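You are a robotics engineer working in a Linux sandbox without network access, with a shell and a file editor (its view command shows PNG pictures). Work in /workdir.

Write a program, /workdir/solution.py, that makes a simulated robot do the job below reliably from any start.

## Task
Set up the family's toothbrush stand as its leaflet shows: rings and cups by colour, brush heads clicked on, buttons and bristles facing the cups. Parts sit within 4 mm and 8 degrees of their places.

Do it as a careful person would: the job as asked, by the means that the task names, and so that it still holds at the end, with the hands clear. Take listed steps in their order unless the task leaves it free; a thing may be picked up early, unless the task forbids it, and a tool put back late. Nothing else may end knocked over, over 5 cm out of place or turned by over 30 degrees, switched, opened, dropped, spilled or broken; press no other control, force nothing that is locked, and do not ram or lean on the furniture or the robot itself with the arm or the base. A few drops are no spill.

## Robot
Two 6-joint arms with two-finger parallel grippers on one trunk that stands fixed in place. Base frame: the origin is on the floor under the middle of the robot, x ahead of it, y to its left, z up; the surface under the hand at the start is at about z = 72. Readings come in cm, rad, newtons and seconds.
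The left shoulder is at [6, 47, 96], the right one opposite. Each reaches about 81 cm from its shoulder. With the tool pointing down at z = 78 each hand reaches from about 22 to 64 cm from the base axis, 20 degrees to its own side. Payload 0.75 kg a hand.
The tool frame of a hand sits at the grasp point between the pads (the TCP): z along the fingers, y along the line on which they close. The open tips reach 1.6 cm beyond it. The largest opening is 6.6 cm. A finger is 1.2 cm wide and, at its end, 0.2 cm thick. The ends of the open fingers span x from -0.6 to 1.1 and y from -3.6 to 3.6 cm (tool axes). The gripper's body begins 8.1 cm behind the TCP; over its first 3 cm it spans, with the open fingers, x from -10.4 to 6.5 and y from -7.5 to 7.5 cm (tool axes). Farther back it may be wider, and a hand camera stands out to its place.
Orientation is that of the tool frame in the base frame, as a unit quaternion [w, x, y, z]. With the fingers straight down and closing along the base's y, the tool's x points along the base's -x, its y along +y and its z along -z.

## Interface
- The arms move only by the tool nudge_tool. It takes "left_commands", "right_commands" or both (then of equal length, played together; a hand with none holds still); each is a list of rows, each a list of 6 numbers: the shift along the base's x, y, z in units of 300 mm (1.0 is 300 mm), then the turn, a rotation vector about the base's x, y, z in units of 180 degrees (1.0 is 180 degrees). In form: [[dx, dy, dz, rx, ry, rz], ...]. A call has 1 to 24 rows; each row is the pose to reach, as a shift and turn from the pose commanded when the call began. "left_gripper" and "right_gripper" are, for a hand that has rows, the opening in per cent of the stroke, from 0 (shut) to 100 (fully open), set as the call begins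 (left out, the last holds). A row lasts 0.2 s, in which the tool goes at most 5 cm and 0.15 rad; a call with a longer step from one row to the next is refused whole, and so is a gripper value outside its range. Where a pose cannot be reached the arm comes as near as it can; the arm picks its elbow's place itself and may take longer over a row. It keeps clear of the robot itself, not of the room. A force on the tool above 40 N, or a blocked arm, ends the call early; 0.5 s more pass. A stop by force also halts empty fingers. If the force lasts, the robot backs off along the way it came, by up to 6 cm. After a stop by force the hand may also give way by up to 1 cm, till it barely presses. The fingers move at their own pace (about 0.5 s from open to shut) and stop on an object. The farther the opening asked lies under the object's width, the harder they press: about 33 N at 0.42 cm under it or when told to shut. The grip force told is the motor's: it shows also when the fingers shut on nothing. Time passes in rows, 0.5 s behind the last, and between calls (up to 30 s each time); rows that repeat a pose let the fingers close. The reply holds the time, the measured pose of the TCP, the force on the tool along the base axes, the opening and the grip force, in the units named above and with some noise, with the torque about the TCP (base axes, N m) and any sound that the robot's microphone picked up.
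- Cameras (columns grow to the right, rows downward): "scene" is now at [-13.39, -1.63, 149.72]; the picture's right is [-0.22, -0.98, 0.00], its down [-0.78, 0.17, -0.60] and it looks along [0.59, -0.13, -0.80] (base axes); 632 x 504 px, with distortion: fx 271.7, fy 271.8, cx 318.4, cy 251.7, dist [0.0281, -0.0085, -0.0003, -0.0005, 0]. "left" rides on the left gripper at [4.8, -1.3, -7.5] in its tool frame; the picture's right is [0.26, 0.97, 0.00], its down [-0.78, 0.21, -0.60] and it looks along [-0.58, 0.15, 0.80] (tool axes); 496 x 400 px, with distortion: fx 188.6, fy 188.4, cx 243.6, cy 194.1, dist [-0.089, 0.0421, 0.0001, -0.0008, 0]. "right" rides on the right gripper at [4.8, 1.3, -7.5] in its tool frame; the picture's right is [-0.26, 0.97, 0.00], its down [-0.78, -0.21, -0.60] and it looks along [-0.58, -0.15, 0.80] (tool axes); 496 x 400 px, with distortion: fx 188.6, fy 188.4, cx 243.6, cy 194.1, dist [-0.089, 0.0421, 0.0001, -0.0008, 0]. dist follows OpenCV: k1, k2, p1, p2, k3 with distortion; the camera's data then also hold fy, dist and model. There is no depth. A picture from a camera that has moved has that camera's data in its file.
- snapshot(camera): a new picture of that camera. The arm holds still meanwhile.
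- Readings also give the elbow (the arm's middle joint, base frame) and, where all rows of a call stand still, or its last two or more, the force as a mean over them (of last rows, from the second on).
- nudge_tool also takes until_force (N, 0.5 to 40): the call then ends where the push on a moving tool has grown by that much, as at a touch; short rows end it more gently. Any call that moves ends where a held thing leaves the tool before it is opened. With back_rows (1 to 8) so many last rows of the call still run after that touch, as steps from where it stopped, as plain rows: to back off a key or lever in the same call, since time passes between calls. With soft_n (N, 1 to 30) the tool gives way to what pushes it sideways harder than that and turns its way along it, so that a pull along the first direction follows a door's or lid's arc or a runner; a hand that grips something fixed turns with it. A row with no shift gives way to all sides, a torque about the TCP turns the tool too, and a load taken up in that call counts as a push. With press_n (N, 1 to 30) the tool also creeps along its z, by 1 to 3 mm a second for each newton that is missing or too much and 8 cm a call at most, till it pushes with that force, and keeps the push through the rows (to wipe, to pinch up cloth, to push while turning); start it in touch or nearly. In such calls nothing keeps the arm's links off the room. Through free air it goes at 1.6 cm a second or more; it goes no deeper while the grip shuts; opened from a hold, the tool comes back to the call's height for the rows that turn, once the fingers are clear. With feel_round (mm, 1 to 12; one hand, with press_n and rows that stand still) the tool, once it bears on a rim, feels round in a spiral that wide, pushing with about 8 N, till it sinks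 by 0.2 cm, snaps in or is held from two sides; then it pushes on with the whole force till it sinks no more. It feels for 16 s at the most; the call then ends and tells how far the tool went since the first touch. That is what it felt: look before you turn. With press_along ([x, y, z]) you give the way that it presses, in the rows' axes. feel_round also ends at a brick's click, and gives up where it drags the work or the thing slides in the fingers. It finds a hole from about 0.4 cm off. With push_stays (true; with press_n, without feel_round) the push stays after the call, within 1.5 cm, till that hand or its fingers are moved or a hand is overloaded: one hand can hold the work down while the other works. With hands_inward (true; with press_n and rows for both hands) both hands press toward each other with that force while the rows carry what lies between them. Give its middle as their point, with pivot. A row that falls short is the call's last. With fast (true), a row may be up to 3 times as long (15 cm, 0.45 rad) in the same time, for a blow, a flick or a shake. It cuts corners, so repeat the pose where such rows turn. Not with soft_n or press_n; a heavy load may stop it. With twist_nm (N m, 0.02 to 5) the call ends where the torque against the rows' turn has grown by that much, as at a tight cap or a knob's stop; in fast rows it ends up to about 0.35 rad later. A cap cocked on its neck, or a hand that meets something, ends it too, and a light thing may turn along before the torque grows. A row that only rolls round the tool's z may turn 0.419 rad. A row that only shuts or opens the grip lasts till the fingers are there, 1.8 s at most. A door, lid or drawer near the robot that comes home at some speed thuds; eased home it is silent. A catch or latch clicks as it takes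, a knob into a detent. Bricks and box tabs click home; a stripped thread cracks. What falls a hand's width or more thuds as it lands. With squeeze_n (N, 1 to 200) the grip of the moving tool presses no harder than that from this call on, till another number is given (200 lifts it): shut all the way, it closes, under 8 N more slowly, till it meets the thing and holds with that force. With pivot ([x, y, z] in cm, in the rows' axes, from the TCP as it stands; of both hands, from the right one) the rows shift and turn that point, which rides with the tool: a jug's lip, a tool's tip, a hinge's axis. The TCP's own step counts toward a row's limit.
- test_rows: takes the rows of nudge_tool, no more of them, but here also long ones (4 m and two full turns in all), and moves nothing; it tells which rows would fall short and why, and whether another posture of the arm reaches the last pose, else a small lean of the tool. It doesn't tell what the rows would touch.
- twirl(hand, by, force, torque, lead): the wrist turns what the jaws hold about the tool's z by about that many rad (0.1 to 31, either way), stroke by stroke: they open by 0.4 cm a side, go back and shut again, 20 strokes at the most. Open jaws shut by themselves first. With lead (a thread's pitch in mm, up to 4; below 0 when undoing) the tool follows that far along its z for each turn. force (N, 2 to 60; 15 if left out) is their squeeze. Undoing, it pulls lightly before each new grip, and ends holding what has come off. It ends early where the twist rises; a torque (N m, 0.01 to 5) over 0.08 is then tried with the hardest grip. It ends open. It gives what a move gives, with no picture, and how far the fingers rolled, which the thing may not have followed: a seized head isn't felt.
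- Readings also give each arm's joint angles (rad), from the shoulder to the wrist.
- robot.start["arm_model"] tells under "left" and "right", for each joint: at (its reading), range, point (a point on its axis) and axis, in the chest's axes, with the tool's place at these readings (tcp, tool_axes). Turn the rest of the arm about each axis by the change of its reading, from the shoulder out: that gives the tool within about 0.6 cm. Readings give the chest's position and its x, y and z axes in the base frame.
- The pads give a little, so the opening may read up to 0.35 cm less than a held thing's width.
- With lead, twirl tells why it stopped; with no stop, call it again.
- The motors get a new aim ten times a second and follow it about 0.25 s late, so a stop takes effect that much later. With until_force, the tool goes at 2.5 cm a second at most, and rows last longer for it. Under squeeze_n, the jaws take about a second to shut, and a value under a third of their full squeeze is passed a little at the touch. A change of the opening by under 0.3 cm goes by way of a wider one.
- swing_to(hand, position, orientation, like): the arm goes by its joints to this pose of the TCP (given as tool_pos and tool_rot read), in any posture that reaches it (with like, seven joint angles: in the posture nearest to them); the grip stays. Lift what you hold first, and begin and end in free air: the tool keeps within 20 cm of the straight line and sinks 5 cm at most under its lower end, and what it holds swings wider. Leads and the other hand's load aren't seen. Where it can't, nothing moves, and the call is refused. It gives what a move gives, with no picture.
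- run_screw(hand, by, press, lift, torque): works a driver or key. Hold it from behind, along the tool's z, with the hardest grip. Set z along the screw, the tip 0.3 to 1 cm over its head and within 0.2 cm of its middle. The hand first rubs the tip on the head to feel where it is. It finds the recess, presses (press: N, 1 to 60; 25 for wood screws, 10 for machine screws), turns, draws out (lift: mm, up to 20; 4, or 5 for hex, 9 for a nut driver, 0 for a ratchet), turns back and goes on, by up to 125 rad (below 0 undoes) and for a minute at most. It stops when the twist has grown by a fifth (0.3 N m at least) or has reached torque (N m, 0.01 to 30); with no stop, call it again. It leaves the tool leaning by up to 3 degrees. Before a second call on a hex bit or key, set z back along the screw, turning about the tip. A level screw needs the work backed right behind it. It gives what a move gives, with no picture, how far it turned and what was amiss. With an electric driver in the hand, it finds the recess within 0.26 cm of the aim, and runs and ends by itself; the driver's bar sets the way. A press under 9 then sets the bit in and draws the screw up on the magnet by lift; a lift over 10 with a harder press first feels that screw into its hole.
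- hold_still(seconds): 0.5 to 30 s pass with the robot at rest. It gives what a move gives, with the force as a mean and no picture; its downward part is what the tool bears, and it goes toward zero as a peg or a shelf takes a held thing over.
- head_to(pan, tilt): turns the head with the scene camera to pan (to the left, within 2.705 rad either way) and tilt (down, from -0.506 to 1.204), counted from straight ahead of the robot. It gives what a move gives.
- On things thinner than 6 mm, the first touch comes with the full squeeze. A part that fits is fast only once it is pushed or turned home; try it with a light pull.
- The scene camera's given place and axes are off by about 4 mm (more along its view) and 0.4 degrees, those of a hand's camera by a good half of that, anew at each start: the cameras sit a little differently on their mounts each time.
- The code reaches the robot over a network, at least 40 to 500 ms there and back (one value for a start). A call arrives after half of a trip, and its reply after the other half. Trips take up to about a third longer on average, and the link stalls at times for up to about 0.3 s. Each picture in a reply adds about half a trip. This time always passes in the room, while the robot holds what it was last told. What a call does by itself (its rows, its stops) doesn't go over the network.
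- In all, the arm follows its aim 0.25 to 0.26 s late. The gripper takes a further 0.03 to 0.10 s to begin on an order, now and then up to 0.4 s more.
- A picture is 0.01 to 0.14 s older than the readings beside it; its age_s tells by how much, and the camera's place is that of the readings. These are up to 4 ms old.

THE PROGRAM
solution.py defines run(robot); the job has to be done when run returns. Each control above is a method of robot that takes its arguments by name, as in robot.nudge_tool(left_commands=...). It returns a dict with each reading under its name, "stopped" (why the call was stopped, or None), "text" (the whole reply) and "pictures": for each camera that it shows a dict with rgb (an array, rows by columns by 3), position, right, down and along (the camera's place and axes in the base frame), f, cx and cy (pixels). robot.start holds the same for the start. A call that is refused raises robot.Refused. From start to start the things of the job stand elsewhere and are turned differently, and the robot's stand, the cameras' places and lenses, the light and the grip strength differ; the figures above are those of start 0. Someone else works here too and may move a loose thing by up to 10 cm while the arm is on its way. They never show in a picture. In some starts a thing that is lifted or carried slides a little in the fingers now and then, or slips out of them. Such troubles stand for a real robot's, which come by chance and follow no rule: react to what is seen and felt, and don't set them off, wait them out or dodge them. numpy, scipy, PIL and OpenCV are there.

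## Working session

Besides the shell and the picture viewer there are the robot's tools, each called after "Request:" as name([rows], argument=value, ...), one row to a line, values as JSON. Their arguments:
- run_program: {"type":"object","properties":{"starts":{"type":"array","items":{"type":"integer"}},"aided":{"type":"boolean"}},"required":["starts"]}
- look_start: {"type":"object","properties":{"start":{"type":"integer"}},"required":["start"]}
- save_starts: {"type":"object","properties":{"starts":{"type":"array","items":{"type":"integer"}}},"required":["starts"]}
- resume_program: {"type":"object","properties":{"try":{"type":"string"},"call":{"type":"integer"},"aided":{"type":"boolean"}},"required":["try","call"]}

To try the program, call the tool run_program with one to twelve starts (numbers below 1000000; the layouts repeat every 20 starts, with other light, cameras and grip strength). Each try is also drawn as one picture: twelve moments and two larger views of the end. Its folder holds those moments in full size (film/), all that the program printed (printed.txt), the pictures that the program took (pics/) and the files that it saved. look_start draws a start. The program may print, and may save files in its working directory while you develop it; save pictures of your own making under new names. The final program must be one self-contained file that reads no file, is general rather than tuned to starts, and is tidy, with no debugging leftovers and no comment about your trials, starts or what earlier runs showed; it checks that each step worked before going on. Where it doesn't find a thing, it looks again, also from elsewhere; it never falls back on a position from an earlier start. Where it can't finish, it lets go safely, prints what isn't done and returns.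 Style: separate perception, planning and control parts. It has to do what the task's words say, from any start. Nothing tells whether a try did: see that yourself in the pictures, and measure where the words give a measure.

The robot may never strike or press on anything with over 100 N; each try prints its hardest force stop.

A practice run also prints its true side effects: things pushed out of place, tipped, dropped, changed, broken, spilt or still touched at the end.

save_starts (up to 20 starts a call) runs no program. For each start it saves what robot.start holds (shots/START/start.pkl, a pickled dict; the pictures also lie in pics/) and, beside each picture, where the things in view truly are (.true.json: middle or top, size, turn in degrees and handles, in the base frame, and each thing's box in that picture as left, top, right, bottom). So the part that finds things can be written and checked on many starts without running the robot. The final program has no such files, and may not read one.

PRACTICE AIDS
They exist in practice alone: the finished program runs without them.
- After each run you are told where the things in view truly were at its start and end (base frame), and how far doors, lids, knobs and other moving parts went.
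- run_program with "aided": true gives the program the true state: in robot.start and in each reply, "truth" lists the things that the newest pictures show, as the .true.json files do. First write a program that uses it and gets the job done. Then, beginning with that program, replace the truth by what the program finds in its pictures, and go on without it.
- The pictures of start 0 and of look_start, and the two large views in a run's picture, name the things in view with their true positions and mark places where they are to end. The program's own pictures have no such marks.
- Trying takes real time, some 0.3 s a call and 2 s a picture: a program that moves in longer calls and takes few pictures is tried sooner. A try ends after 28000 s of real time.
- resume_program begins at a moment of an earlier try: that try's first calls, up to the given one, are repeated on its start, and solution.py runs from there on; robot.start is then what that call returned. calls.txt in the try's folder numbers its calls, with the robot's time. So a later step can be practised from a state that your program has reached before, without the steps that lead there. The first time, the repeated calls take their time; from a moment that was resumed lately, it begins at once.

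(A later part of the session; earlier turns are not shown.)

Request:
run_program(starts=[0,1,2,3,7,10], aided=true)

```text
start 0: the program ran to its end; ended at 1819 s after 901 calls; force stops 0; side effects: none; picture: runs/015_start0/film.png
truly, at the start (base frame, cm): toothbrush handle middle [57.5, 22.0, 80.1], turned -65.0 degrees; blue name ring middle [27.2, -0.8, 73.0], turned -31.0 degrees; blue rinsing cup middle [42.8, -25.4, 76.8], turned -102.0 degrees; toothbrush handle middle [57.5, -20.5, 80.1], turned -130.0 degrees; pink name ring middle [25.7, 8.6, 72.4], turned 111.0 degrees; pink rinsing cup middle [29.2, 19.7, 76.8], turned -80.0 degrees; toothbrush handle middle [52.0, 27.2, 80.1], turned -105.0 degrees; green name ring middle [26.7, -6.8, 72.4], turned 157.0 degrees; green rinsing cup middle [38.7, 24.5, 76.8], turned 154.0 degrees; toothbrush handle middle [52.0, -25.2, 80.1], turned -35.0 degrees; yellow name ring middle [33.9, 3.0, 73.3], turned 28.0 degrees; yellow rinsing cup middle [32.3, -13.6, 76.8], turned 99.0 degrees; orange toothpaste tube middle [39.5, -17.1, 79.2], turned -4.0 degrees; brush head middle [38.3, 11.6, 76.7], turned -120.0 degrees; brush head middle [38.3, 4.4, 76.7], turned -70.0 degrees; brush head middle [38.4, -2.7, 76.7], turned -40.0 degrees
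truly, at the end (base frame, cm): toothbrush handle middle [57.1, 6.1, 80.7], turned -89.0 degrees; blue name ring middle [27.2, -0.8, 73.0], turned -30.0 degrees; blue rinsing cup middle [42.8, -25.4, 76.8], turned -102.0 degrees; toothbrush handle middle [57.1, -4.2, 80.7], turned -92.0 degrees; pink name ring middle [25.7, 8.6, 72.4], turned 111.0 degrees; pink rinsing cup middle [29.2, 19.7, 76.8], turned -80.0 degrees; toothbrush handle middle [57.1, 13.3, 80.7], turned -95.0 degrees; green name ring middle [26.7, -6.8, 72.4], turned 157.0 degrees; green rinsing cup middle [38.7, 24.5, 76.8], turned 154.0 degrees; toothbrush handle middle [57.1, -11.3, 80.7], turned -87.0 degrees; yellow name ring middle [57.1, -11.3, 85.7], turned 57.0 degrees; yellow rinsing cup middle [32.3, -13.6, 76.8], turned 99.0 degrees; orange toothpaste tube middle [33.6, -4.5, 79.2], turned -110.0 degrees; brush head middle [56.9, 13.4, 90.0], turned -109.0 degrees; brush head middle [56.9, 6.1, 90.0], turned -85.0 degrees; brush head middle [56.9, -4.1, 90.0], turned -107.0 degrees

start 1: the program ran to its end; ended at 1539 s after 864 calls; force stops 0; side effects: none; picture: runs/015_start1/film.png
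truly, at the start (base frame, cm): toothbrush handle middle [57.5, 22.0, 80.1], turned -65.0 degrees; blue name ring middle [34.4, -4.9, 73.3], turned -125.0 degrees; blue rinsing cup middle [42.5, -23.5, 76.8], turned -90.0 degrees; toothbrush handle middle [57.5, -20.5, 80.1], turned -130.0 degrees; pink name ring middle [29.7, 8.5, 73.3], turned -126.0 degrees; pink rinsing cup middle [30.4, 22.8, 76.8], turned -71.0 degrees; toothbrush handle middle [52.0, 27.2, 80.1], turned -105.0 degrees; green name ring middle [28.8, -9.5, 73.3], turned -170.0 degrees; green rinsing cup middle [44.9, 25.0, 76.8], turned -26.0 degrees; toothbrush handle middle [52.0, -25.2, 80.1], turned -35.0 degrees; yellow name ring middle [34.0, 3.2, 73.3], turned -37.0 degrees; yellow rinsing cup middle [31.3, -20.0, 76.8], turned 98.0 degrees; orange toothpaste tube middle [47.9, -33.9, 78.3], turned 92.0 degrees; brush head middle [38.3, 11.6, 76.7], turned -120.0 degrees; brush head middle [38.3, 4.4, 76.7], turned -70.0 degrees; brush head middle [38.4, -2.7, 76.7], turned -40.0 degrees
truly, at the end (base frame, cm): toothbrush handle middle [57.1, 6.1, 80.7], turned -88.0 degrees; blue name ring middle [57.1, 13.2, 85.7], turned -116.0 degrees; blue rinsing cup middle [42.5, -23.5, 76.8], turned -90.0 degrees; toothbrush handle middle [57.1, -4.2, 80.7], turned -90.0 degrees; pink name ring middle [57.1, 6.1, 85.7], turned 153.0 degrees; pink rinsing cup middle [30.4, 22.8, 76.8], turned -72.0 degrees; toothbrush handle middle [57.1, 13.3, 80.7], turned -90.0 degrees; green name ring middle [57.2, -4.3, 85.7], turned -103.0 degrees; green rinsing cup middle [44.9, 25.0, 76.8], turned -26.0 degrees; toothbrush handle middle [57.1, -11.3, 80.7], turned -101.0 degrees; yellow name ring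 middle [57.2, -11.3, 85.7], turned -52.0 degrees; yellow rinsing cup middle [31.3, -20.0, 76.8], turned 98.0 degrees; orange toothpaste tube middle [32.6, -6.2, 79.2], turned 70.0 degrees; brush head middle [56.9, 13.3, 90.5], turned -92.0 degrees; brush head middle [56.9, 6.2, 90.0], turned -91.0 degrees; brush head middle [56.9, -4.2, 90.0], turned -88.0 degrees

start 2: the program ran to its end; ended at 567 s after 285 calls; force stops 0; side effects: teeth ring2 is still touched; picture: runs/015_start2/film.png
truly, at the start (base frame, cm): toothbrush handle middle [57.5, 22.0, 80.1], turned -65.0 degrees; blue name ring middle [30.5, -2.2, 73.3], turned -15.0 degrees; blue rinsing cup middle [40.8, -26.4, 76.8], turned 163.0 degrees; toothbrush handle middle [57.5, -20.5, 80.1], turned -130.0 degrees; pink name ring middle [31.5, 10.0, 73.3], turned -90.0 degrees; pink rinsing cup middle [31.9, 16.9, 76.8], turned 151.0 degrees; toothbrush handle middle [52.0, 27.2, 80.1], turned -105.0 degrees; green name ring middle [29.8, -7.9, 73.3], turned -168.0 degrees; green rinsing cup middle [40.8, 26.9, 76.8], turned 76.0 degrees; toothbrush handle middle [52.0, -25.2, 80.1], turned -35.0 degrees; yellow name ring middle [34.2, 4.3, 73.3], turned -62.0 degrees; yellow rinsing cup middle [31.3, -14.9, 76.8], turned -95.0 degrees; orange toothpaste tube middle [39.4, -41.3, 78.3], turned -81.0 degrees; brush head middle [38.3, 11.6, 76.7], turned -120.0 degrees; brush head middle [38.3, 4.4, 76.7], turned -70.0 degrees; brush head middle [38.4, -2.7, 76.7], turned -40.0 degrees
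truly, at the end (base frame, cm): toothbrush handle middle [57.1, 6.2, 80.7], turned -89.0 degrees; blue name ring middle [30.5, -2.2, 73.3], turned -15.0 degrees; blue rinsing cup middle [40.8, -26.4, 76.8], turned 163.0 degrees; toothbrush handle middle [57.1, -4.2, 80.7], turned -90.0 degrees; pink name ring middle [57.1, 6.2, 85.7], turned -143.0 degrees; pink rinsing cup middle [31.9, 16.9, 76.8], turned 151.0 degrees; toothbrush handle middle [57.1, 13.3, 80.7], turned -88.0 degrees; green name ring middle [35.9, -10.8, 76.8], turned -169.0 degrees; green rinsing cup middle [40.8, 26.9, 76.8], turned 76.0 degrees; toothbrush handle middle [57.2, -11.3, 80.7], turned -92.0 degrees; yellow name ring middle [34.2, 4.3, 73.3], turned -62.0 degrees; yellow rinsing cup middle [31.3, -14.9, 76.8], turned -95.0 degrees; orange toothpaste tube middle [39.4, -41.3, 78.3], turned -81.0 degrees; brush head middle [38.3, 11.6, 76.7], turned -120.0 degrees; brush head middle [38.3, 4.4, 76.7], turned -70.0 degrees; brush head middle [38.4, -2.7, 76.7], turned -40.0 degrees

start 3: the program ran to its end; ended at 4906 s after 2179 calls; force stops 0; side effects: none; picture: runs/015_start3/film.png
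truly, at the start (base frame, cm): toothbrush handle middle [57.5, 27.0, 80.1], turned -65.0 degrees; blue name ring middle [28.3, 3.9, 73.3], turned 24.0 degrees; blue rinsing cup middle [44.0, -18.7, 76.8], turned -84.0 degrees; toothbrush handle middle [57.5, -15.5, 80.1], turned -130.0 degrees; pink name ring middle [26.6, 18.8, 72.4], turned -128.0 degrees; pink rinsing cup middle [30.5, 27.0, 76.8], turned -46.0 degrees; toothbrush handle middle [52.0, 32.2, 80.1], turned -105.0 degrees; green name ring middle [27.0, -1.1, 72.9], turned 71.0 degrees; green rinsing cup middle [41.5, 30.5, 76.8], turned -90.0 degrees; toothbrush handle middle [52.0, -20.2, 80.1], turned -35.0 degrees; yellow name ring middle [28.6, 9.7, 73.3], turned 147.0 degrees; yellow rinsing cup middle [29.4, -11.3, 76.8], turned 122.0 degrees; orange toothpaste tube middle [45.9, -33.8, 78.3], turned -150.0 degrees; brush head middle [38.3, 16.6, 76.7], turned -120.0 degrees; brush head middle [38.3, 9.4, 76.7], turned -70.0 degrees; brush head middle [38.4, 2.3, 76.7], turned -40.0 degrees
truly, at the end (base frame, cm): toothbrush handle middle [57.5, 27.0, 80.1], turned -65.0 degrees; blue name ring middle [28.3, 3.9, 73.3], turned 24.0 degrees; blue rinsing cup middle [44.0, -18.7, 76.8], turned -84.0 degrees; toothbrush handle middle [57.5, -15.5, 80.1], turned -130.0 degrees; pink name ring middle [26.6, 18.8, 72.4], turned -128.0 degrees; pink rinsing cup middle [30.5, 27.0, 76.8], turned -46.0 degrees; toothbrush handle middle [52.0, 32.2, 80.1], turned -105.0 degrees; green name ring middle [26.9, -1.1, 72.9], turned 71.0 degrees; green rinsing cup middle [41.5, 30.5, 76.8], turned -90.0 degrees; toothbrush handle middle [57.1, -6.2, 80.7], turned -86.0 degrees; yellow name ring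 middle [57.2, -6.2, 85.7], turned 157.0 degrees; yellow rinsing cup middle [50.8, -6.2, 77.4], turned -178.0 degrees; orange toothpaste tube middle [45.9, -33.8, 78.3], turned -150.0 degrees; brush head middle [38.3, 16.6, 76.7], turned -120.0 degrees; brush head middle [38.3, 9.4, 76.7], turned -70.0 degrees; brush head middle [38.4, 2.3, 76.7], turned -40.0 degrees

start 7: the program ran to its end; ended at 2444 s after 1244 calls; force stops 0; side effects: none; picture: runs/015_start7/film.png
truly, at the start (base frame, cm): toothbrush handle middle [62.5, 27.0, 80.1], turned -65.0 degrees; blue name ring middle [31.4, 5.3, 72.4], turned -58.0 degrees; blue rinsing cup middle [50.5, -20.2, 76.8], turned 174.0 degrees; toothbrush handle middle [62.5, -15.5, 80.1], turned -130.0 degrees; pink name ring middle [39.1, 13.4, 73.3], turned 39.0 degrees; pink rinsing cup middle [37.5, 23.5, 76.8], turned -90.0 degrees; toothbrush handle middle [57.0, 32.2, 80.1], turned -105.0 degrees; green name ring middle [30.9, -7.6, 72.4], turned -65.0 degrees; green rinsing cup middle [45.8, 25.1, 76.8], turned -163.0 degrees; toothbrush handle middle [57.0, -20.2, 80.1], turned -35.0 degrees; yellow name ring middle [36.5, 9.0, 73.3], turned -90.0 degrees; yellow rinsing cup middle [33.4, -17.8, 76.8], turned 90.0 degrees; orange toothpaste tube middle [41.8, -20.8, 79.2], turned 135.0 degrees; brush head middle [43.3, 16.6, 76.7], turned -120.0 degrees; brush head middle [43.3, 9.4, 76.7], turned -70.0 degrees; brush head middle [43.4, 2.3, 76.7], turned -40.0 degrees
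truly, at the end (base frame, cm): toothbrush handle middle [62.5, 27.0, 80.1], turned -65.0 degrees; blue name ring middle [31.4, 5.3, 72.4], turned -58.0 degrees; blue rinsing cup middle [56.0, 18.2, 77.4], turned -145.0 degrees; toothbrush handle middle [62.5, -15.5, 80.1], turned -130.0 degrees; pink name ring middle [39.1, 13.4, 73.3], turned 39.0 degrees; pink rinsing cup middle [55.8, 11.2, 77.4], turned -179.0 degrees; toothbrush handle middle [57.0, 32.2, 80.1], turned -105.0 degrees; green name ring middle [30.9, -7.6, 72.4], turned -65.0 degrees; green rinsing cup middle [55.9, 0.7, 77.4], turned -91.0 degrees; toothbrush handle middle [62.1, -6.3, 80.7], turned -89.0 degrees; yellow name ring middle [62.0, -6.3, 85.7], turned -68.0 degrees; yellow rinsing cup middle [55.9, -6.2, 77.4], turned -20.0 degrees; orange toothpaste tube middle [62.1, 6.0, 79.8], turned 92.0 degrees; brush head middle [43.3, 16.6, 76.7], turned -120.0 degrees; brush head middle [43.3, 9.4, 76.7], turned -70.0 degrees; brush head middle [43.4, 2.3, 76.7], turned -40.0 degrees

start 10: the program ran to its end; ended at 4142 s after 2167 calls; force stops 0; side effects: teeth cup3 is still touched; picture: runs/015_start10/film.png
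truly, at the start (base frame, cm): toothbrush handle middle [57.5, 22.0, 80.1], turned -65.0 degrees; blue name ring middle [31.5, -2.0, 73.3], turned -90.0 degrees; blue rinsing cup middle [42.5, -23.5, 76.8], turned -90.0 degrees; toothbrush handle middle [57.5, -20.5, 80.1], turned -130.0 degrees; pink name ring middle [32.1, 6.6, 73.3], turned 71.0 degrees; pink rinsing cup middle [31.0, 17.6, 76.8], turned -43.0 degrees; toothbrush handle middle [52.0, 27.2, 80.1], turned -105.0 degrees; green name ring middle [29.1, -7.7, 73.3], turned -22.0 degrees; green rinsing cup middle [44.3, 24.8, 76.8], turned 108.0 degrees; toothbrush handle middle [52.0, -25.2, 80.1], turned -35.0 degrees; yellow name ring middle [34.5, 2.1, 73.3], turned -169.0 degrees; yellow rinsing cup middle [36.4, -15.7, 76.8], turned 172.0 degrees; orange toothpaste tube middle [32.7, -38.8, 78.3], turned -153.0 degrees; brush head middle [38.3, 11.6, 76.7], turned -120.0 degrees; brush head middle [38.3, 4.4, 76.7], turned -70.0 degrees; brush head middle [38.4, -2.7, 76.7], turned -40.0 degrees
truly, at the end (base frame, cm): toothbrush handle middle [57.1, 6.2, 80.7], turned -86.0 degrees; blue name ring middle [57.2, 13.3, 85.7], turned -83.0 degrees; blue rinsing cup middle [41.1, -21.9, 76.8], turned -88.0 degrees; toothbrush handle middle [57.1, -4.1, 80.7], turned -92.0 degrees; pink name ring middle [57.1, 6.3, 85.7], turned 44.0 degrees; pink rinsing cup middle [50.8, 6.2, 77.4], turned 107.0 degrees; toothbrush handle middle [57.1, 13.4, 80.7], turned -90.0 degrees; green name ring middle [57.1, -4.2, 85.7], turned 37.0 degrees; green rinsing cup middle [50.8, -4.1, 77.4], turned 0.0 degrees; toothbrush handle middle [57.0, -11.3, 80.7], turned -91.0 degrees; yellow name ring middle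 [57.0, -11.3, 85.7], turned -119.0 degrees; yellow rinsing cup middle [50.6, -11.9, 79.8], turned -47.0 degrees; orange toothpaste tube middle [32.3, 7.5, 79.2], turned -67.0 degrees; brush head middle [56.9, 13.4, 90.0], turned -90.0 degrees; brush head middle [56.9, 6.3, 90.0], turned -96.0 degrees; brush head middle [33.3, 0.3, 76.7], turned -108.0 degrees
```

```bash
cd /workdir; ls; ls runs | tail -20; wc -l src/*.py; for k in 0 1 2 3 7 10; do echo == $k; wc -l runs/015_start$k/log.txt; grep -c "Trying again" runs/015_start$k/log.txt; grep -c Traceback runs/015_start$k/log.txt; done
```

```text
build.py
dev
mont.py
pics
runs
shots
solution.py
src
start0
tab.py
011_start1
011_start13
011_start14
011_start17
011_start3
011_start5
011_start7
011_start9
012_start0
012_start1
012_start2
012_start7
013_start2
014_start2
015_start0
015_start1
015_start10
015_start2
015_start3
015_start7
    15 src/a_head.py
   163 src/b_geometry.py
   304 src/bb_shapes.py
   227 src/c_camera.py
   160 src/d_fit.py
   230 src/e_find.py
   311 src/f_plan.py
   205 src/g_control.py
   357 src/h_task.py
  1972 total
== 0
424 runs/015_start0/log.txt
48
1
== 1
486 runs/015_start1/log.txt
40
1
== 2
134 runs/015_start2/log.txt
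5
0
== 3
280 runs/015_start3/log.txt
42
0
== 7
235 runs/015_start7/log.txt
20
0
== 10
640 runs/015_start10/log.txt
26
0
```

```bash
cd /workdir; cat src/h_task.py
```

```text
# ======================================================================================
# The job
# ======================================================================================

SURVEY = [(58, 15, 98, -90, 40, 180), (63, 24, 100, -55, 45, 180), (47, 19, 98, -60, 45, 180), (41, 24, 100, -40, -15, 45),
          (49, 39, 98, -100, 30, 0), (48, 41, 98, 70, 10, 180), (43, 13, 97, -10, 40, 180), (38, 39, 98, -95, -10, 0),
          (26, 25, 98, 15, 20, 90)]
PARKED = (30, 42, 100, -35, 10, 0)
STEPS = [(shape, place) for shape in (HANDLE, RING, HEAD, TUBE, CUP) for place in ((0,) if shape is TUBE else (1, 2, 0, 3))]


def misfit(shape, pose, goal):
    """How far a part is from a goal: aside, above, leaning, and turned as far as its symmetry lets that show."""
    offset, period = pose[:3, 3] - goal[:3, 3], rad(GRIPS[shape].symmetry)
    turned = (yaw_of(pose) - yaw_of(goal) + period / 2) % period - period / 2 if period > 1 else 0.0
    return np.linalg.norm(offset[:2]), offset[2], np.arccos(np.clip(pose[:3, 2] @ goal[:3, 2], -1, 1)), turned


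def in_place(shape, pose, goal, turn=rad(4.5)):
    aside, above, lean, turned = misfit(shape, pose, goal)
    return aside < 0.32 and abs(above) < 0.3 and lean < rad(12 if shape is RING else 5) and abs(turned) < turn


class Job:
    def __init__(self, robot):
        self.rig, self.world = Rig(robot), World()
        self.arms, self.unsure = self.rig.arms, False
        self.mishaps = (Trouble, robot.Refused)

    # ---- looking

    def look(self, arm=None):
        view = self.rig.look(arm)
        view.screens = [screen for other in self.arms if other is not arm for screen in other.screens(near=bool(arm))]
        if arm and arm.part:
            arm.part.pose = arm.tool @ arm.in_hand
        return view

    def survey(self, lift=0.0):
        views = [self.look(arm) for arm in self.arms]
        for x, y, z, *turn in SURVEY:
            self.rig.travel({arm: [arm.stance(x, y, z + lift, *turn)] for arm in self.arms})
            views += [self.look(arm) for arm in self.arms]
        self.rig.travel({arm: [arm.stance(*PARKED)] for arm in self.arms})
        return views + [self.look(arm) for arm in self.arms] + [self.look()]

    def get_bearings(self):
        views = self.survey()
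        calibration = Calibration([arm.eye for arm in self.arms] + [self.rig.head])
        for view in views:
            calibration.add(view)
        calibration.solve()
        for view in views:
            view.screens = []
        balance_colours(views)
        find_stand(self.world, views)
        find_parts(self.world, views)
        self.world.pins = np.array([p.pose[:3, 3] for p in self.world.known() if p.shape is HEAD]).reshape(-1, 3)
        dump(self, "survey")  #DBG

    def search(self):
        """Looks over the whole table again."""
        for arm in self.arms:
            self.park(arm)
            self.rig.grip(arm, STROKE)
        views = self.survey(2.0)
        review(self.world, views)
        find_parts(self.world, views)
        self.unsure = False
        dump(self, "search")  #DBG
        return views

    def glance(self, views):
        """Makes sure that no loose part has left its spot."""
        for part in gone(self.world, views):
            self.unsure = True
            raise Trouble(f"the {part} isn't seen where it was")

    # ---- moving

    def go(self, arm, goal):
        """Takes an arm to joint angles round all that is in the way."""
        space = Space(self.world, arm, self.rig.other(arm))
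        route = space.route(goal, arm.opening, arm.part and (arm.part.shape, arm.in_hand))
        if route is None:
            raise Trouble(f"no way was found for the {arm.side} arm")
        for corner in route:
            self.rig.travel({arm: [corner]}, pace=1.8 if arm.part else 2.4)

    def over(self, arm, q):
        """The joint angles q, lifted above all that may stand loose on the table."""
        return Space(self.world, arm).raised(q, self.world.stand[2, 3] + 15)

    def park(self, arm):
        if np.abs(arm.joints - arm.stance(*PARKED)).max() > 0.08:
            self.go(arm, arm.stance(*PARKED))

    def reach(self, arm, tool):
        q = arm.chain.solve(tool)
        if not np.isfinite(q).all():
            raise Trouble("the place is out of reach with this grasp")
        return q

    def watch(self, arm, part, goal):
        """Brings the other arm's camera to where it sees, from the side, how the held part meets its place."""
        other = self.rig.other(arm)
        focus = goal[:3, 3] + UP * GRIPS[part.shape].depth
        space = Space(self.world, other, arm)
        space.avoid(np.c_[part.cloud, np.zeros(len(part.cloud))][::8])
        space.avoid(Hand(goal @ inverse(arm.in_hand), STROKE).balls())
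        toward = apply(arm.tool, arm.eye.seat[:3, 3]) - focus
        points = np.vstack([circle(focus + UP * z, part.shape.radius, 8)[0] for z in (0.1, 1.2)])
        screens = [Hand(arm.tool, arm.opening)] + self.world.known(part, self.bearer(part))
        if other.opening < STROKE - 0.3:
            self.rig.grip(other, STROKE)
        for q in plan_watch(space, focus, np.arctan2(toward[1], toward[0]), points, screens)[:3]:
            route = space.route(q, STROKE)
            if route:
                for corner in route:
                    self.rig.travel({other: [corner]})
                return [arm, other]
        return [arm]

    def bearer(self, part):
        return self.world.seated(HANDLE, part.place) if part.shape in (RING, HEAD) else None

    # ---- picking

    def pick(self, plan):
        arm, part, access, world = plan.arm, plan.part, plan.pick, self.world
        self.park(self.rig.other(arm))
        ready = self.reach(arm, shifted(part.pose @ access.grasp, access.away))
        self.go(arm, self.over(arm, ready))
        self.rig.grip(arm, access.opening)
        self.glance([self.look(arm), self.look()])
        self.go(arm, ready)
        fit = locate(world, part, part.pose, [self.look(arm)], 0.25)
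        aside, _, lean, turned = misfit(part.shape, fit.pose, part.pose)
        print("   seen %.2f mark %.2f n %d" % (fit.support, fit.mark, fit.count), (fit.pose - part.pose)[:3, 3].round(2), "lean %.1f turn %.1f" % (np.degrees(lean), np.degrees(turned)))  #DBG
        if fit.support < 0.35 or aside > 0.8 or lean > 0.25 or abs(turned) > 0.3:
            self.unsure = True
            raise Trouble(f"the {part} isn't where it was")
        part.pose = fit.pose @ upright((0, 0, 0), -turned * (part.shape is not TUBE))
        tool = shifted(part.pose @ access.grasp, -UP * 0.15 * (part.shape is RING))
        self.rig.straight(arm, shifted(tool, access.away * 0.25))
        self.rig.straight(arm, tool, 0.5, free=False)
        if np.linalg.norm(difference(tool, arm.tool)[:3]) > 0.2:
            self.rig.straight(arm, tool, 0.5, free=False)
        in_hand = inverse(arm.tool) @ part.pose
        in_hand[1, 3] = inverse(access.grasp)[1, 3]
        print("   at grasp", (difference(tool, arm.tool)[:3] * 10).round(1))  #DBG
        self.rig.grip(arm, 0, GRIPS[part.shape].squeeze)
        width = width_at(part.shape, access.grasp)
        print("   gripped", arm.opening, round(width, 2), (difference(tool, arm.tool)[:3] * 10).round(1))  #DBG
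        if not -0.6 < arm.opening - width < 0.35:
            self.unsure = True
            self.release(arm, access)
            raise Trouble(f"the {part} wasn't gripped")
        arm.part, arm.in_hand = part, in_hand
        self.rig.straight(arm, shifted(arm.tool, UP * LIFT), 0.6)
        self.check_hold(arm, [self.look(arm)])

    def check_hold(self, arm, views):
        """Makes sure that the part is still in the hand, and finds how it lies there."""
        part = arm.part
        if arm.opening < 0.25:
            raise Trouble(f"the {part} slipped out of the fingers")
        screens = screens_near(self.world, part.pose, part)
        fit = locate_held(part, arm.tool, views, screens)
        if fit.support < 0.42:
            fit = max(fit, locate_held(part, arm.tool, views, screens, 1.0), key=lambda f: f.support - 0.05 * (f is not fit))
        change = difference(inverse(arm.tool) @ fit.pose, arm.in_hand)
        print("   held %.2f n %d spread %.2f" % (fit.support, fit.count, fit.spread), change[:3].round(2), np.degrees(change[3:]).round(1), arm.opening)  #DBG
        if fit.support > 0.33:
            part.pose, arm.in_hand = fit.pose, inverse(arm.tool) @ fit.pose
        if part.shape.mark: print("   mark", [(round(np.degrees(misfit(part.shape, p, part.pose)[3]), 1), round(m, 2)) for p, m in (turn_to_mark(part.shape, part.pose, [fit.aligned(v)], screens, 0.5) for v in views)])  #DBG
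        return fit.support > 0.33

    # ---- placing

    def tool_for(self, arm, goal, near):
        """The tool pose that has the held part at the goal, turned as near to the tool pose near as symmetry allows."""
        shape = arm.part.shape
        now = near @ arm.in_hand
        yaw = yaw_of(inverse(goal) @ now) - misfit(shape, now, goal)[3]
        return goal @ upright((0, 0, 0), yaw) @ inverse(arm.in_hand)

    def set_down(self, plan):
        """Puts the held part on the tray."""
        arm, part, rig = plan.arm, plan.part, self.rig
        self.go(arm, self.reach(arm, shifted(self.tool_for(arm, plan.goal, plan.goal @ plan.place.grasp), UP * 2.5)))
        self.check_hold(arm, [self.look(arm)])
        tool = self.tool_for(arm, plan.goal, arm.tool)
        rig.straight(arm, shifted(tool, UP * 0.5), 0.5)
        rig.straight(arm, shifted(tool, -UP * 0.25), 0.3, free=False)
        self.release(arm, plan.place)
        fit = locate(self.world, part, plan.goal, [self.look(arm)])
        print("   staged %.2f" % fit.support, (fit.pose - plan.goal)[:3, 3].round(2))  #DBG
        part.pose, self.unsure = fit.pose, self.unsure or fit.support < 0.38

    def align(self, arm, goal, watchers, hover):
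        """Holds the part straight over its place, as the cameras see both; gives that place."""
        part = arm.part
        for _ in range(4):
            views = [self.look(watcher) for watcher in watchers]
            for view in views[1:]:
                view.doubt = 0.25
            goal, views = locate_goal(self.world, part, views, screens_near(self.world, goal))
            seen = self.check_hold(arm, views)
            aside, above, lean, turned = misfit(part.shape, part.pose, shifted(goal, hover))
            print("   hover aside %.2f above %.2f lean %.1f turn %.1f" % (aside, above, np.degrees(lean), np.degrees(turned)), DEBUG["t"], len(DEBUG["recorder"].log))  #DBG
            if seen and aside < 0.3 and abs(above) < 0.4 and lean < 0.035 and abs(turned) < 0.035:
                return goal
            self.rig.straight(arm, shifted(self.tool_for(arm, goal, arm.tool), hover), 0.5)
        if not seen:
            raise Trouble(f"the {part} isn't seen in the hand")
        return goal

    def insert(self, arm, goal):
        """Lowers the held part into or onto its place; tells whether it got there."""
        part, rig = arm.part, self.rig
        depth, foot, tool = GRIPS[part.shape].depth, arm.in_hand[:3, 3], self.tool_for(arm, goal, arm.tool)

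        def left():
            return part.pose[2, 3] - goal[2, 3]

        if part.shape is RING:
            depth = NECK_TOP - SHOULDER
            rig.straight(arm, shifted(tool, UP * (depth + 0.4)), 0.4)
            rig.straight(arm, shifted(tool, UP * (depth - 0.7)), 0.3, free=False)
        else:
            rig.glide(arm, foot, goal[:3, 3] + UP * (depth + 0.05))
        entered = depth - 0.33
        if left() > entered:
            rig.shift(arm, [-UP * 0.2, -UP * 0.4])
            print("   again", ((part.pose - goal)[:3, 3] * 10).round(1), arm.force)  #DBG
        if left() > entered and not self.bearer(part):
            rig.wiggle(arm)
            print("   wiggled", ((part.pose - goal)[:3, 3] * 10).round(1), arm.force)  #DBG
        if left() > entered:
            return False
        rig.straight(arm, shifted(arm.tool, -UP * (left() + 0.35)), 0.3, free=False)
        print("   down", ((part.pose - goal)[:3, 3] * 10).round(1), arm.force, DEBUG["t"], len(DEBUG["recorder"].log))  #DBG
        if part.shape is HEAD:
            rig.press(arm, foot, (4, 8, 12, 16, 20, 25))
        return left() < 0.45

    def place(self, plan):
        arm, part, goal, rig = plan.arm, plan.part, plan.goal, self.rig
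        hover = UP * GRIPS[part.shape].depth - (-0.7 * UP if part.shape is RING else 1.2 * arm.slant(goal[:3, 3]))
        tool = self.tool_for(arm, goal, goal @ plan.place.grasp)
        self.go(arm, self.reach(arm, shifted(tool, hover + UP * 1.2)))
        rig.straight(arm, shifted(tool, hover), 0.5)
        watchers = self.watch(arm, part, goal)
        for _ in range(4):
            goal = self.align(arm, goal, watchers, hover)
            if self.insert(arm, goal):
                break
            rig.straight(arm, shifted(arm.tool, UP * (goal[2, 3] + hover[2] - part.pose[2, 3])), 0.5, free=False)
            rig.straight(arm, shifted(self.tool_for(arm, goal, arm.tool), hover), 0.5)
        else:
            raise Trouble(f"the {part} doesn't go into its place")
        self.release(arm, plan.place)
        self.check_seat(part, [self.look(watcher) for watcher in watchers])

    def release(self, arm, access):
        arm.part = None
        self.rig.grip(arm, access.opening)
        self.rig.straight(arm, shifted(arm.tool, access.away))

    def check_seat(self, part, views):
        for view in views:
            view.doubt = 0.2
        screens = screens_near(self.world, part.pose)
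        goal, views = locate_goal(self.world, part, views, screens)
        screens.remove(part)
        columns = freedom(0.2, (0.02, 0.02, 0.1 * (part.shape is TUBE)) if part.shape is not RING else (0.1, 0.1, 0))
        fit = Fit(part.shape, upright(goal[:3, 3], yaw_of(part.pose)), views, columns, screens=screens)
        pose, mark = turn_to_mark(part.shape, fit.pose, [fit.aligned(v) for v in views], screens, 0.6) if part.shape.mark else (fit.pose, 1)
        pose = pose if mark > 0.55 else fit.pose
        aside, above, lean, turned = misfit(part.shape, pose, goal)
        print("   seat %.2f mark %.2f aside %.2f above %.2f lean %.1f turn %.1f" % (fit.support, mark, aside, above, np.degrees(lean), np.degrees(turned)), DEBUG["t"], len(DEBUG["recorder"].log))  #DBG
        part.pose = shifted(pose, (self.world.goal(part.shape, part.place) - goal)[:3, 3])
        part.tries += 1
        if fit.support < 0.3:
            self.unsure = True
            raise Trouble(f"the {part} isn't seen in its place")
        part.seated = in_place(part.shape, pose, goal, rad(9))
        if not part.seated:
            raise Trouble(f"the {part} doesn't sit right")

    # ---- the whole job

    def part_for(self, shape, place):
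        """The part for a place; of like parts, those further left go to the places further left."""
        parts = [p for p in self.world.parts if p.shape is shape]
        if not any(p.place == place for p in parts):
            free = sorted((p for p in self.world.known() if p in parts and p.place is None), key=lambda p: -p.middle[1])
            if not free:
                return None
            rank = sum(all(p.place != i for p in parts) for i in range(place))
            free[min(rank, len(free) - 1)].place = place
        return next(p for p in parts if p.place == place)

    def advance(self, shape, place):
        """Takes the part for one place a move nearer to it."""
        world = self.world
        arm = next((arm for arm in self.arms if arm.part), None)
        if arm:
            self.park(self.rig.other(arm))
            self.check_hold(arm, [self.look(arm)])
            plan = Planner(world, [arm], arm.part).onward(world.goal(shape, place), True)
        else:
            if self.unsure or len(world.known()) < len(world.parts):
                self.search()
            part = self.part_for(shape, place)
            if not part or part.pose is None:
                raise Trouble(f"a {shape.kind} wasn't found")
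            plan = Planner(world, self.arms, part).best(world.goal(shape, place))
        if not plan:
            raise Trouble(f"no grasp was found for a {shape.kind}")
        print(plan.part, place, plan.arm.side, "final" if plan.final else "staged", "%.1f" % plan.cost, plan.pick and angles(plan.part.pose @ plan.pick.grasp), angles(plan.goal @ plan.place.grasp), DEBUG["t"], len(DEBUG["recorder"].log))  #DBG
        if plan.pick:
            self.pick(plan)
        (self.place if plan.final else self.set_down)(plan)
        dump(self, "step")  #DBG

    def recover(self):
        """After a mishap: notes a part that is no longer in the fingers."""
        for arm in self.arms:
            if arm.part:
                self.rig.grip(arm, 0, GRIPS[arm.part.shape].squeeze)
                if arm.opening < 0.25:
                    arm.part.pose = None
                    arm.part = None

    def do(self):
        self.get_bearings()
        for shape, place in STEPS:
            for _ in range(5):
                if self.world.seated(shape, place) or shape in (RING, HEAD) and not self.world.seated(HANDLE, place):
                    break
                try:
                    self.advance(shape, place)
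                except self.mishaps as mishap:
                    print(f"Trying again: {mishap}.")
                    print("   at", DEBUG["t"], len(DEBUG["recorder"].log))  #DBG
                    self.recover()
            if any(arm.part for arm in self.arms): return  #DBG
        for arm in self.arms:
            self.park(arm)


def run(robot):
    Job(robot).do()
```

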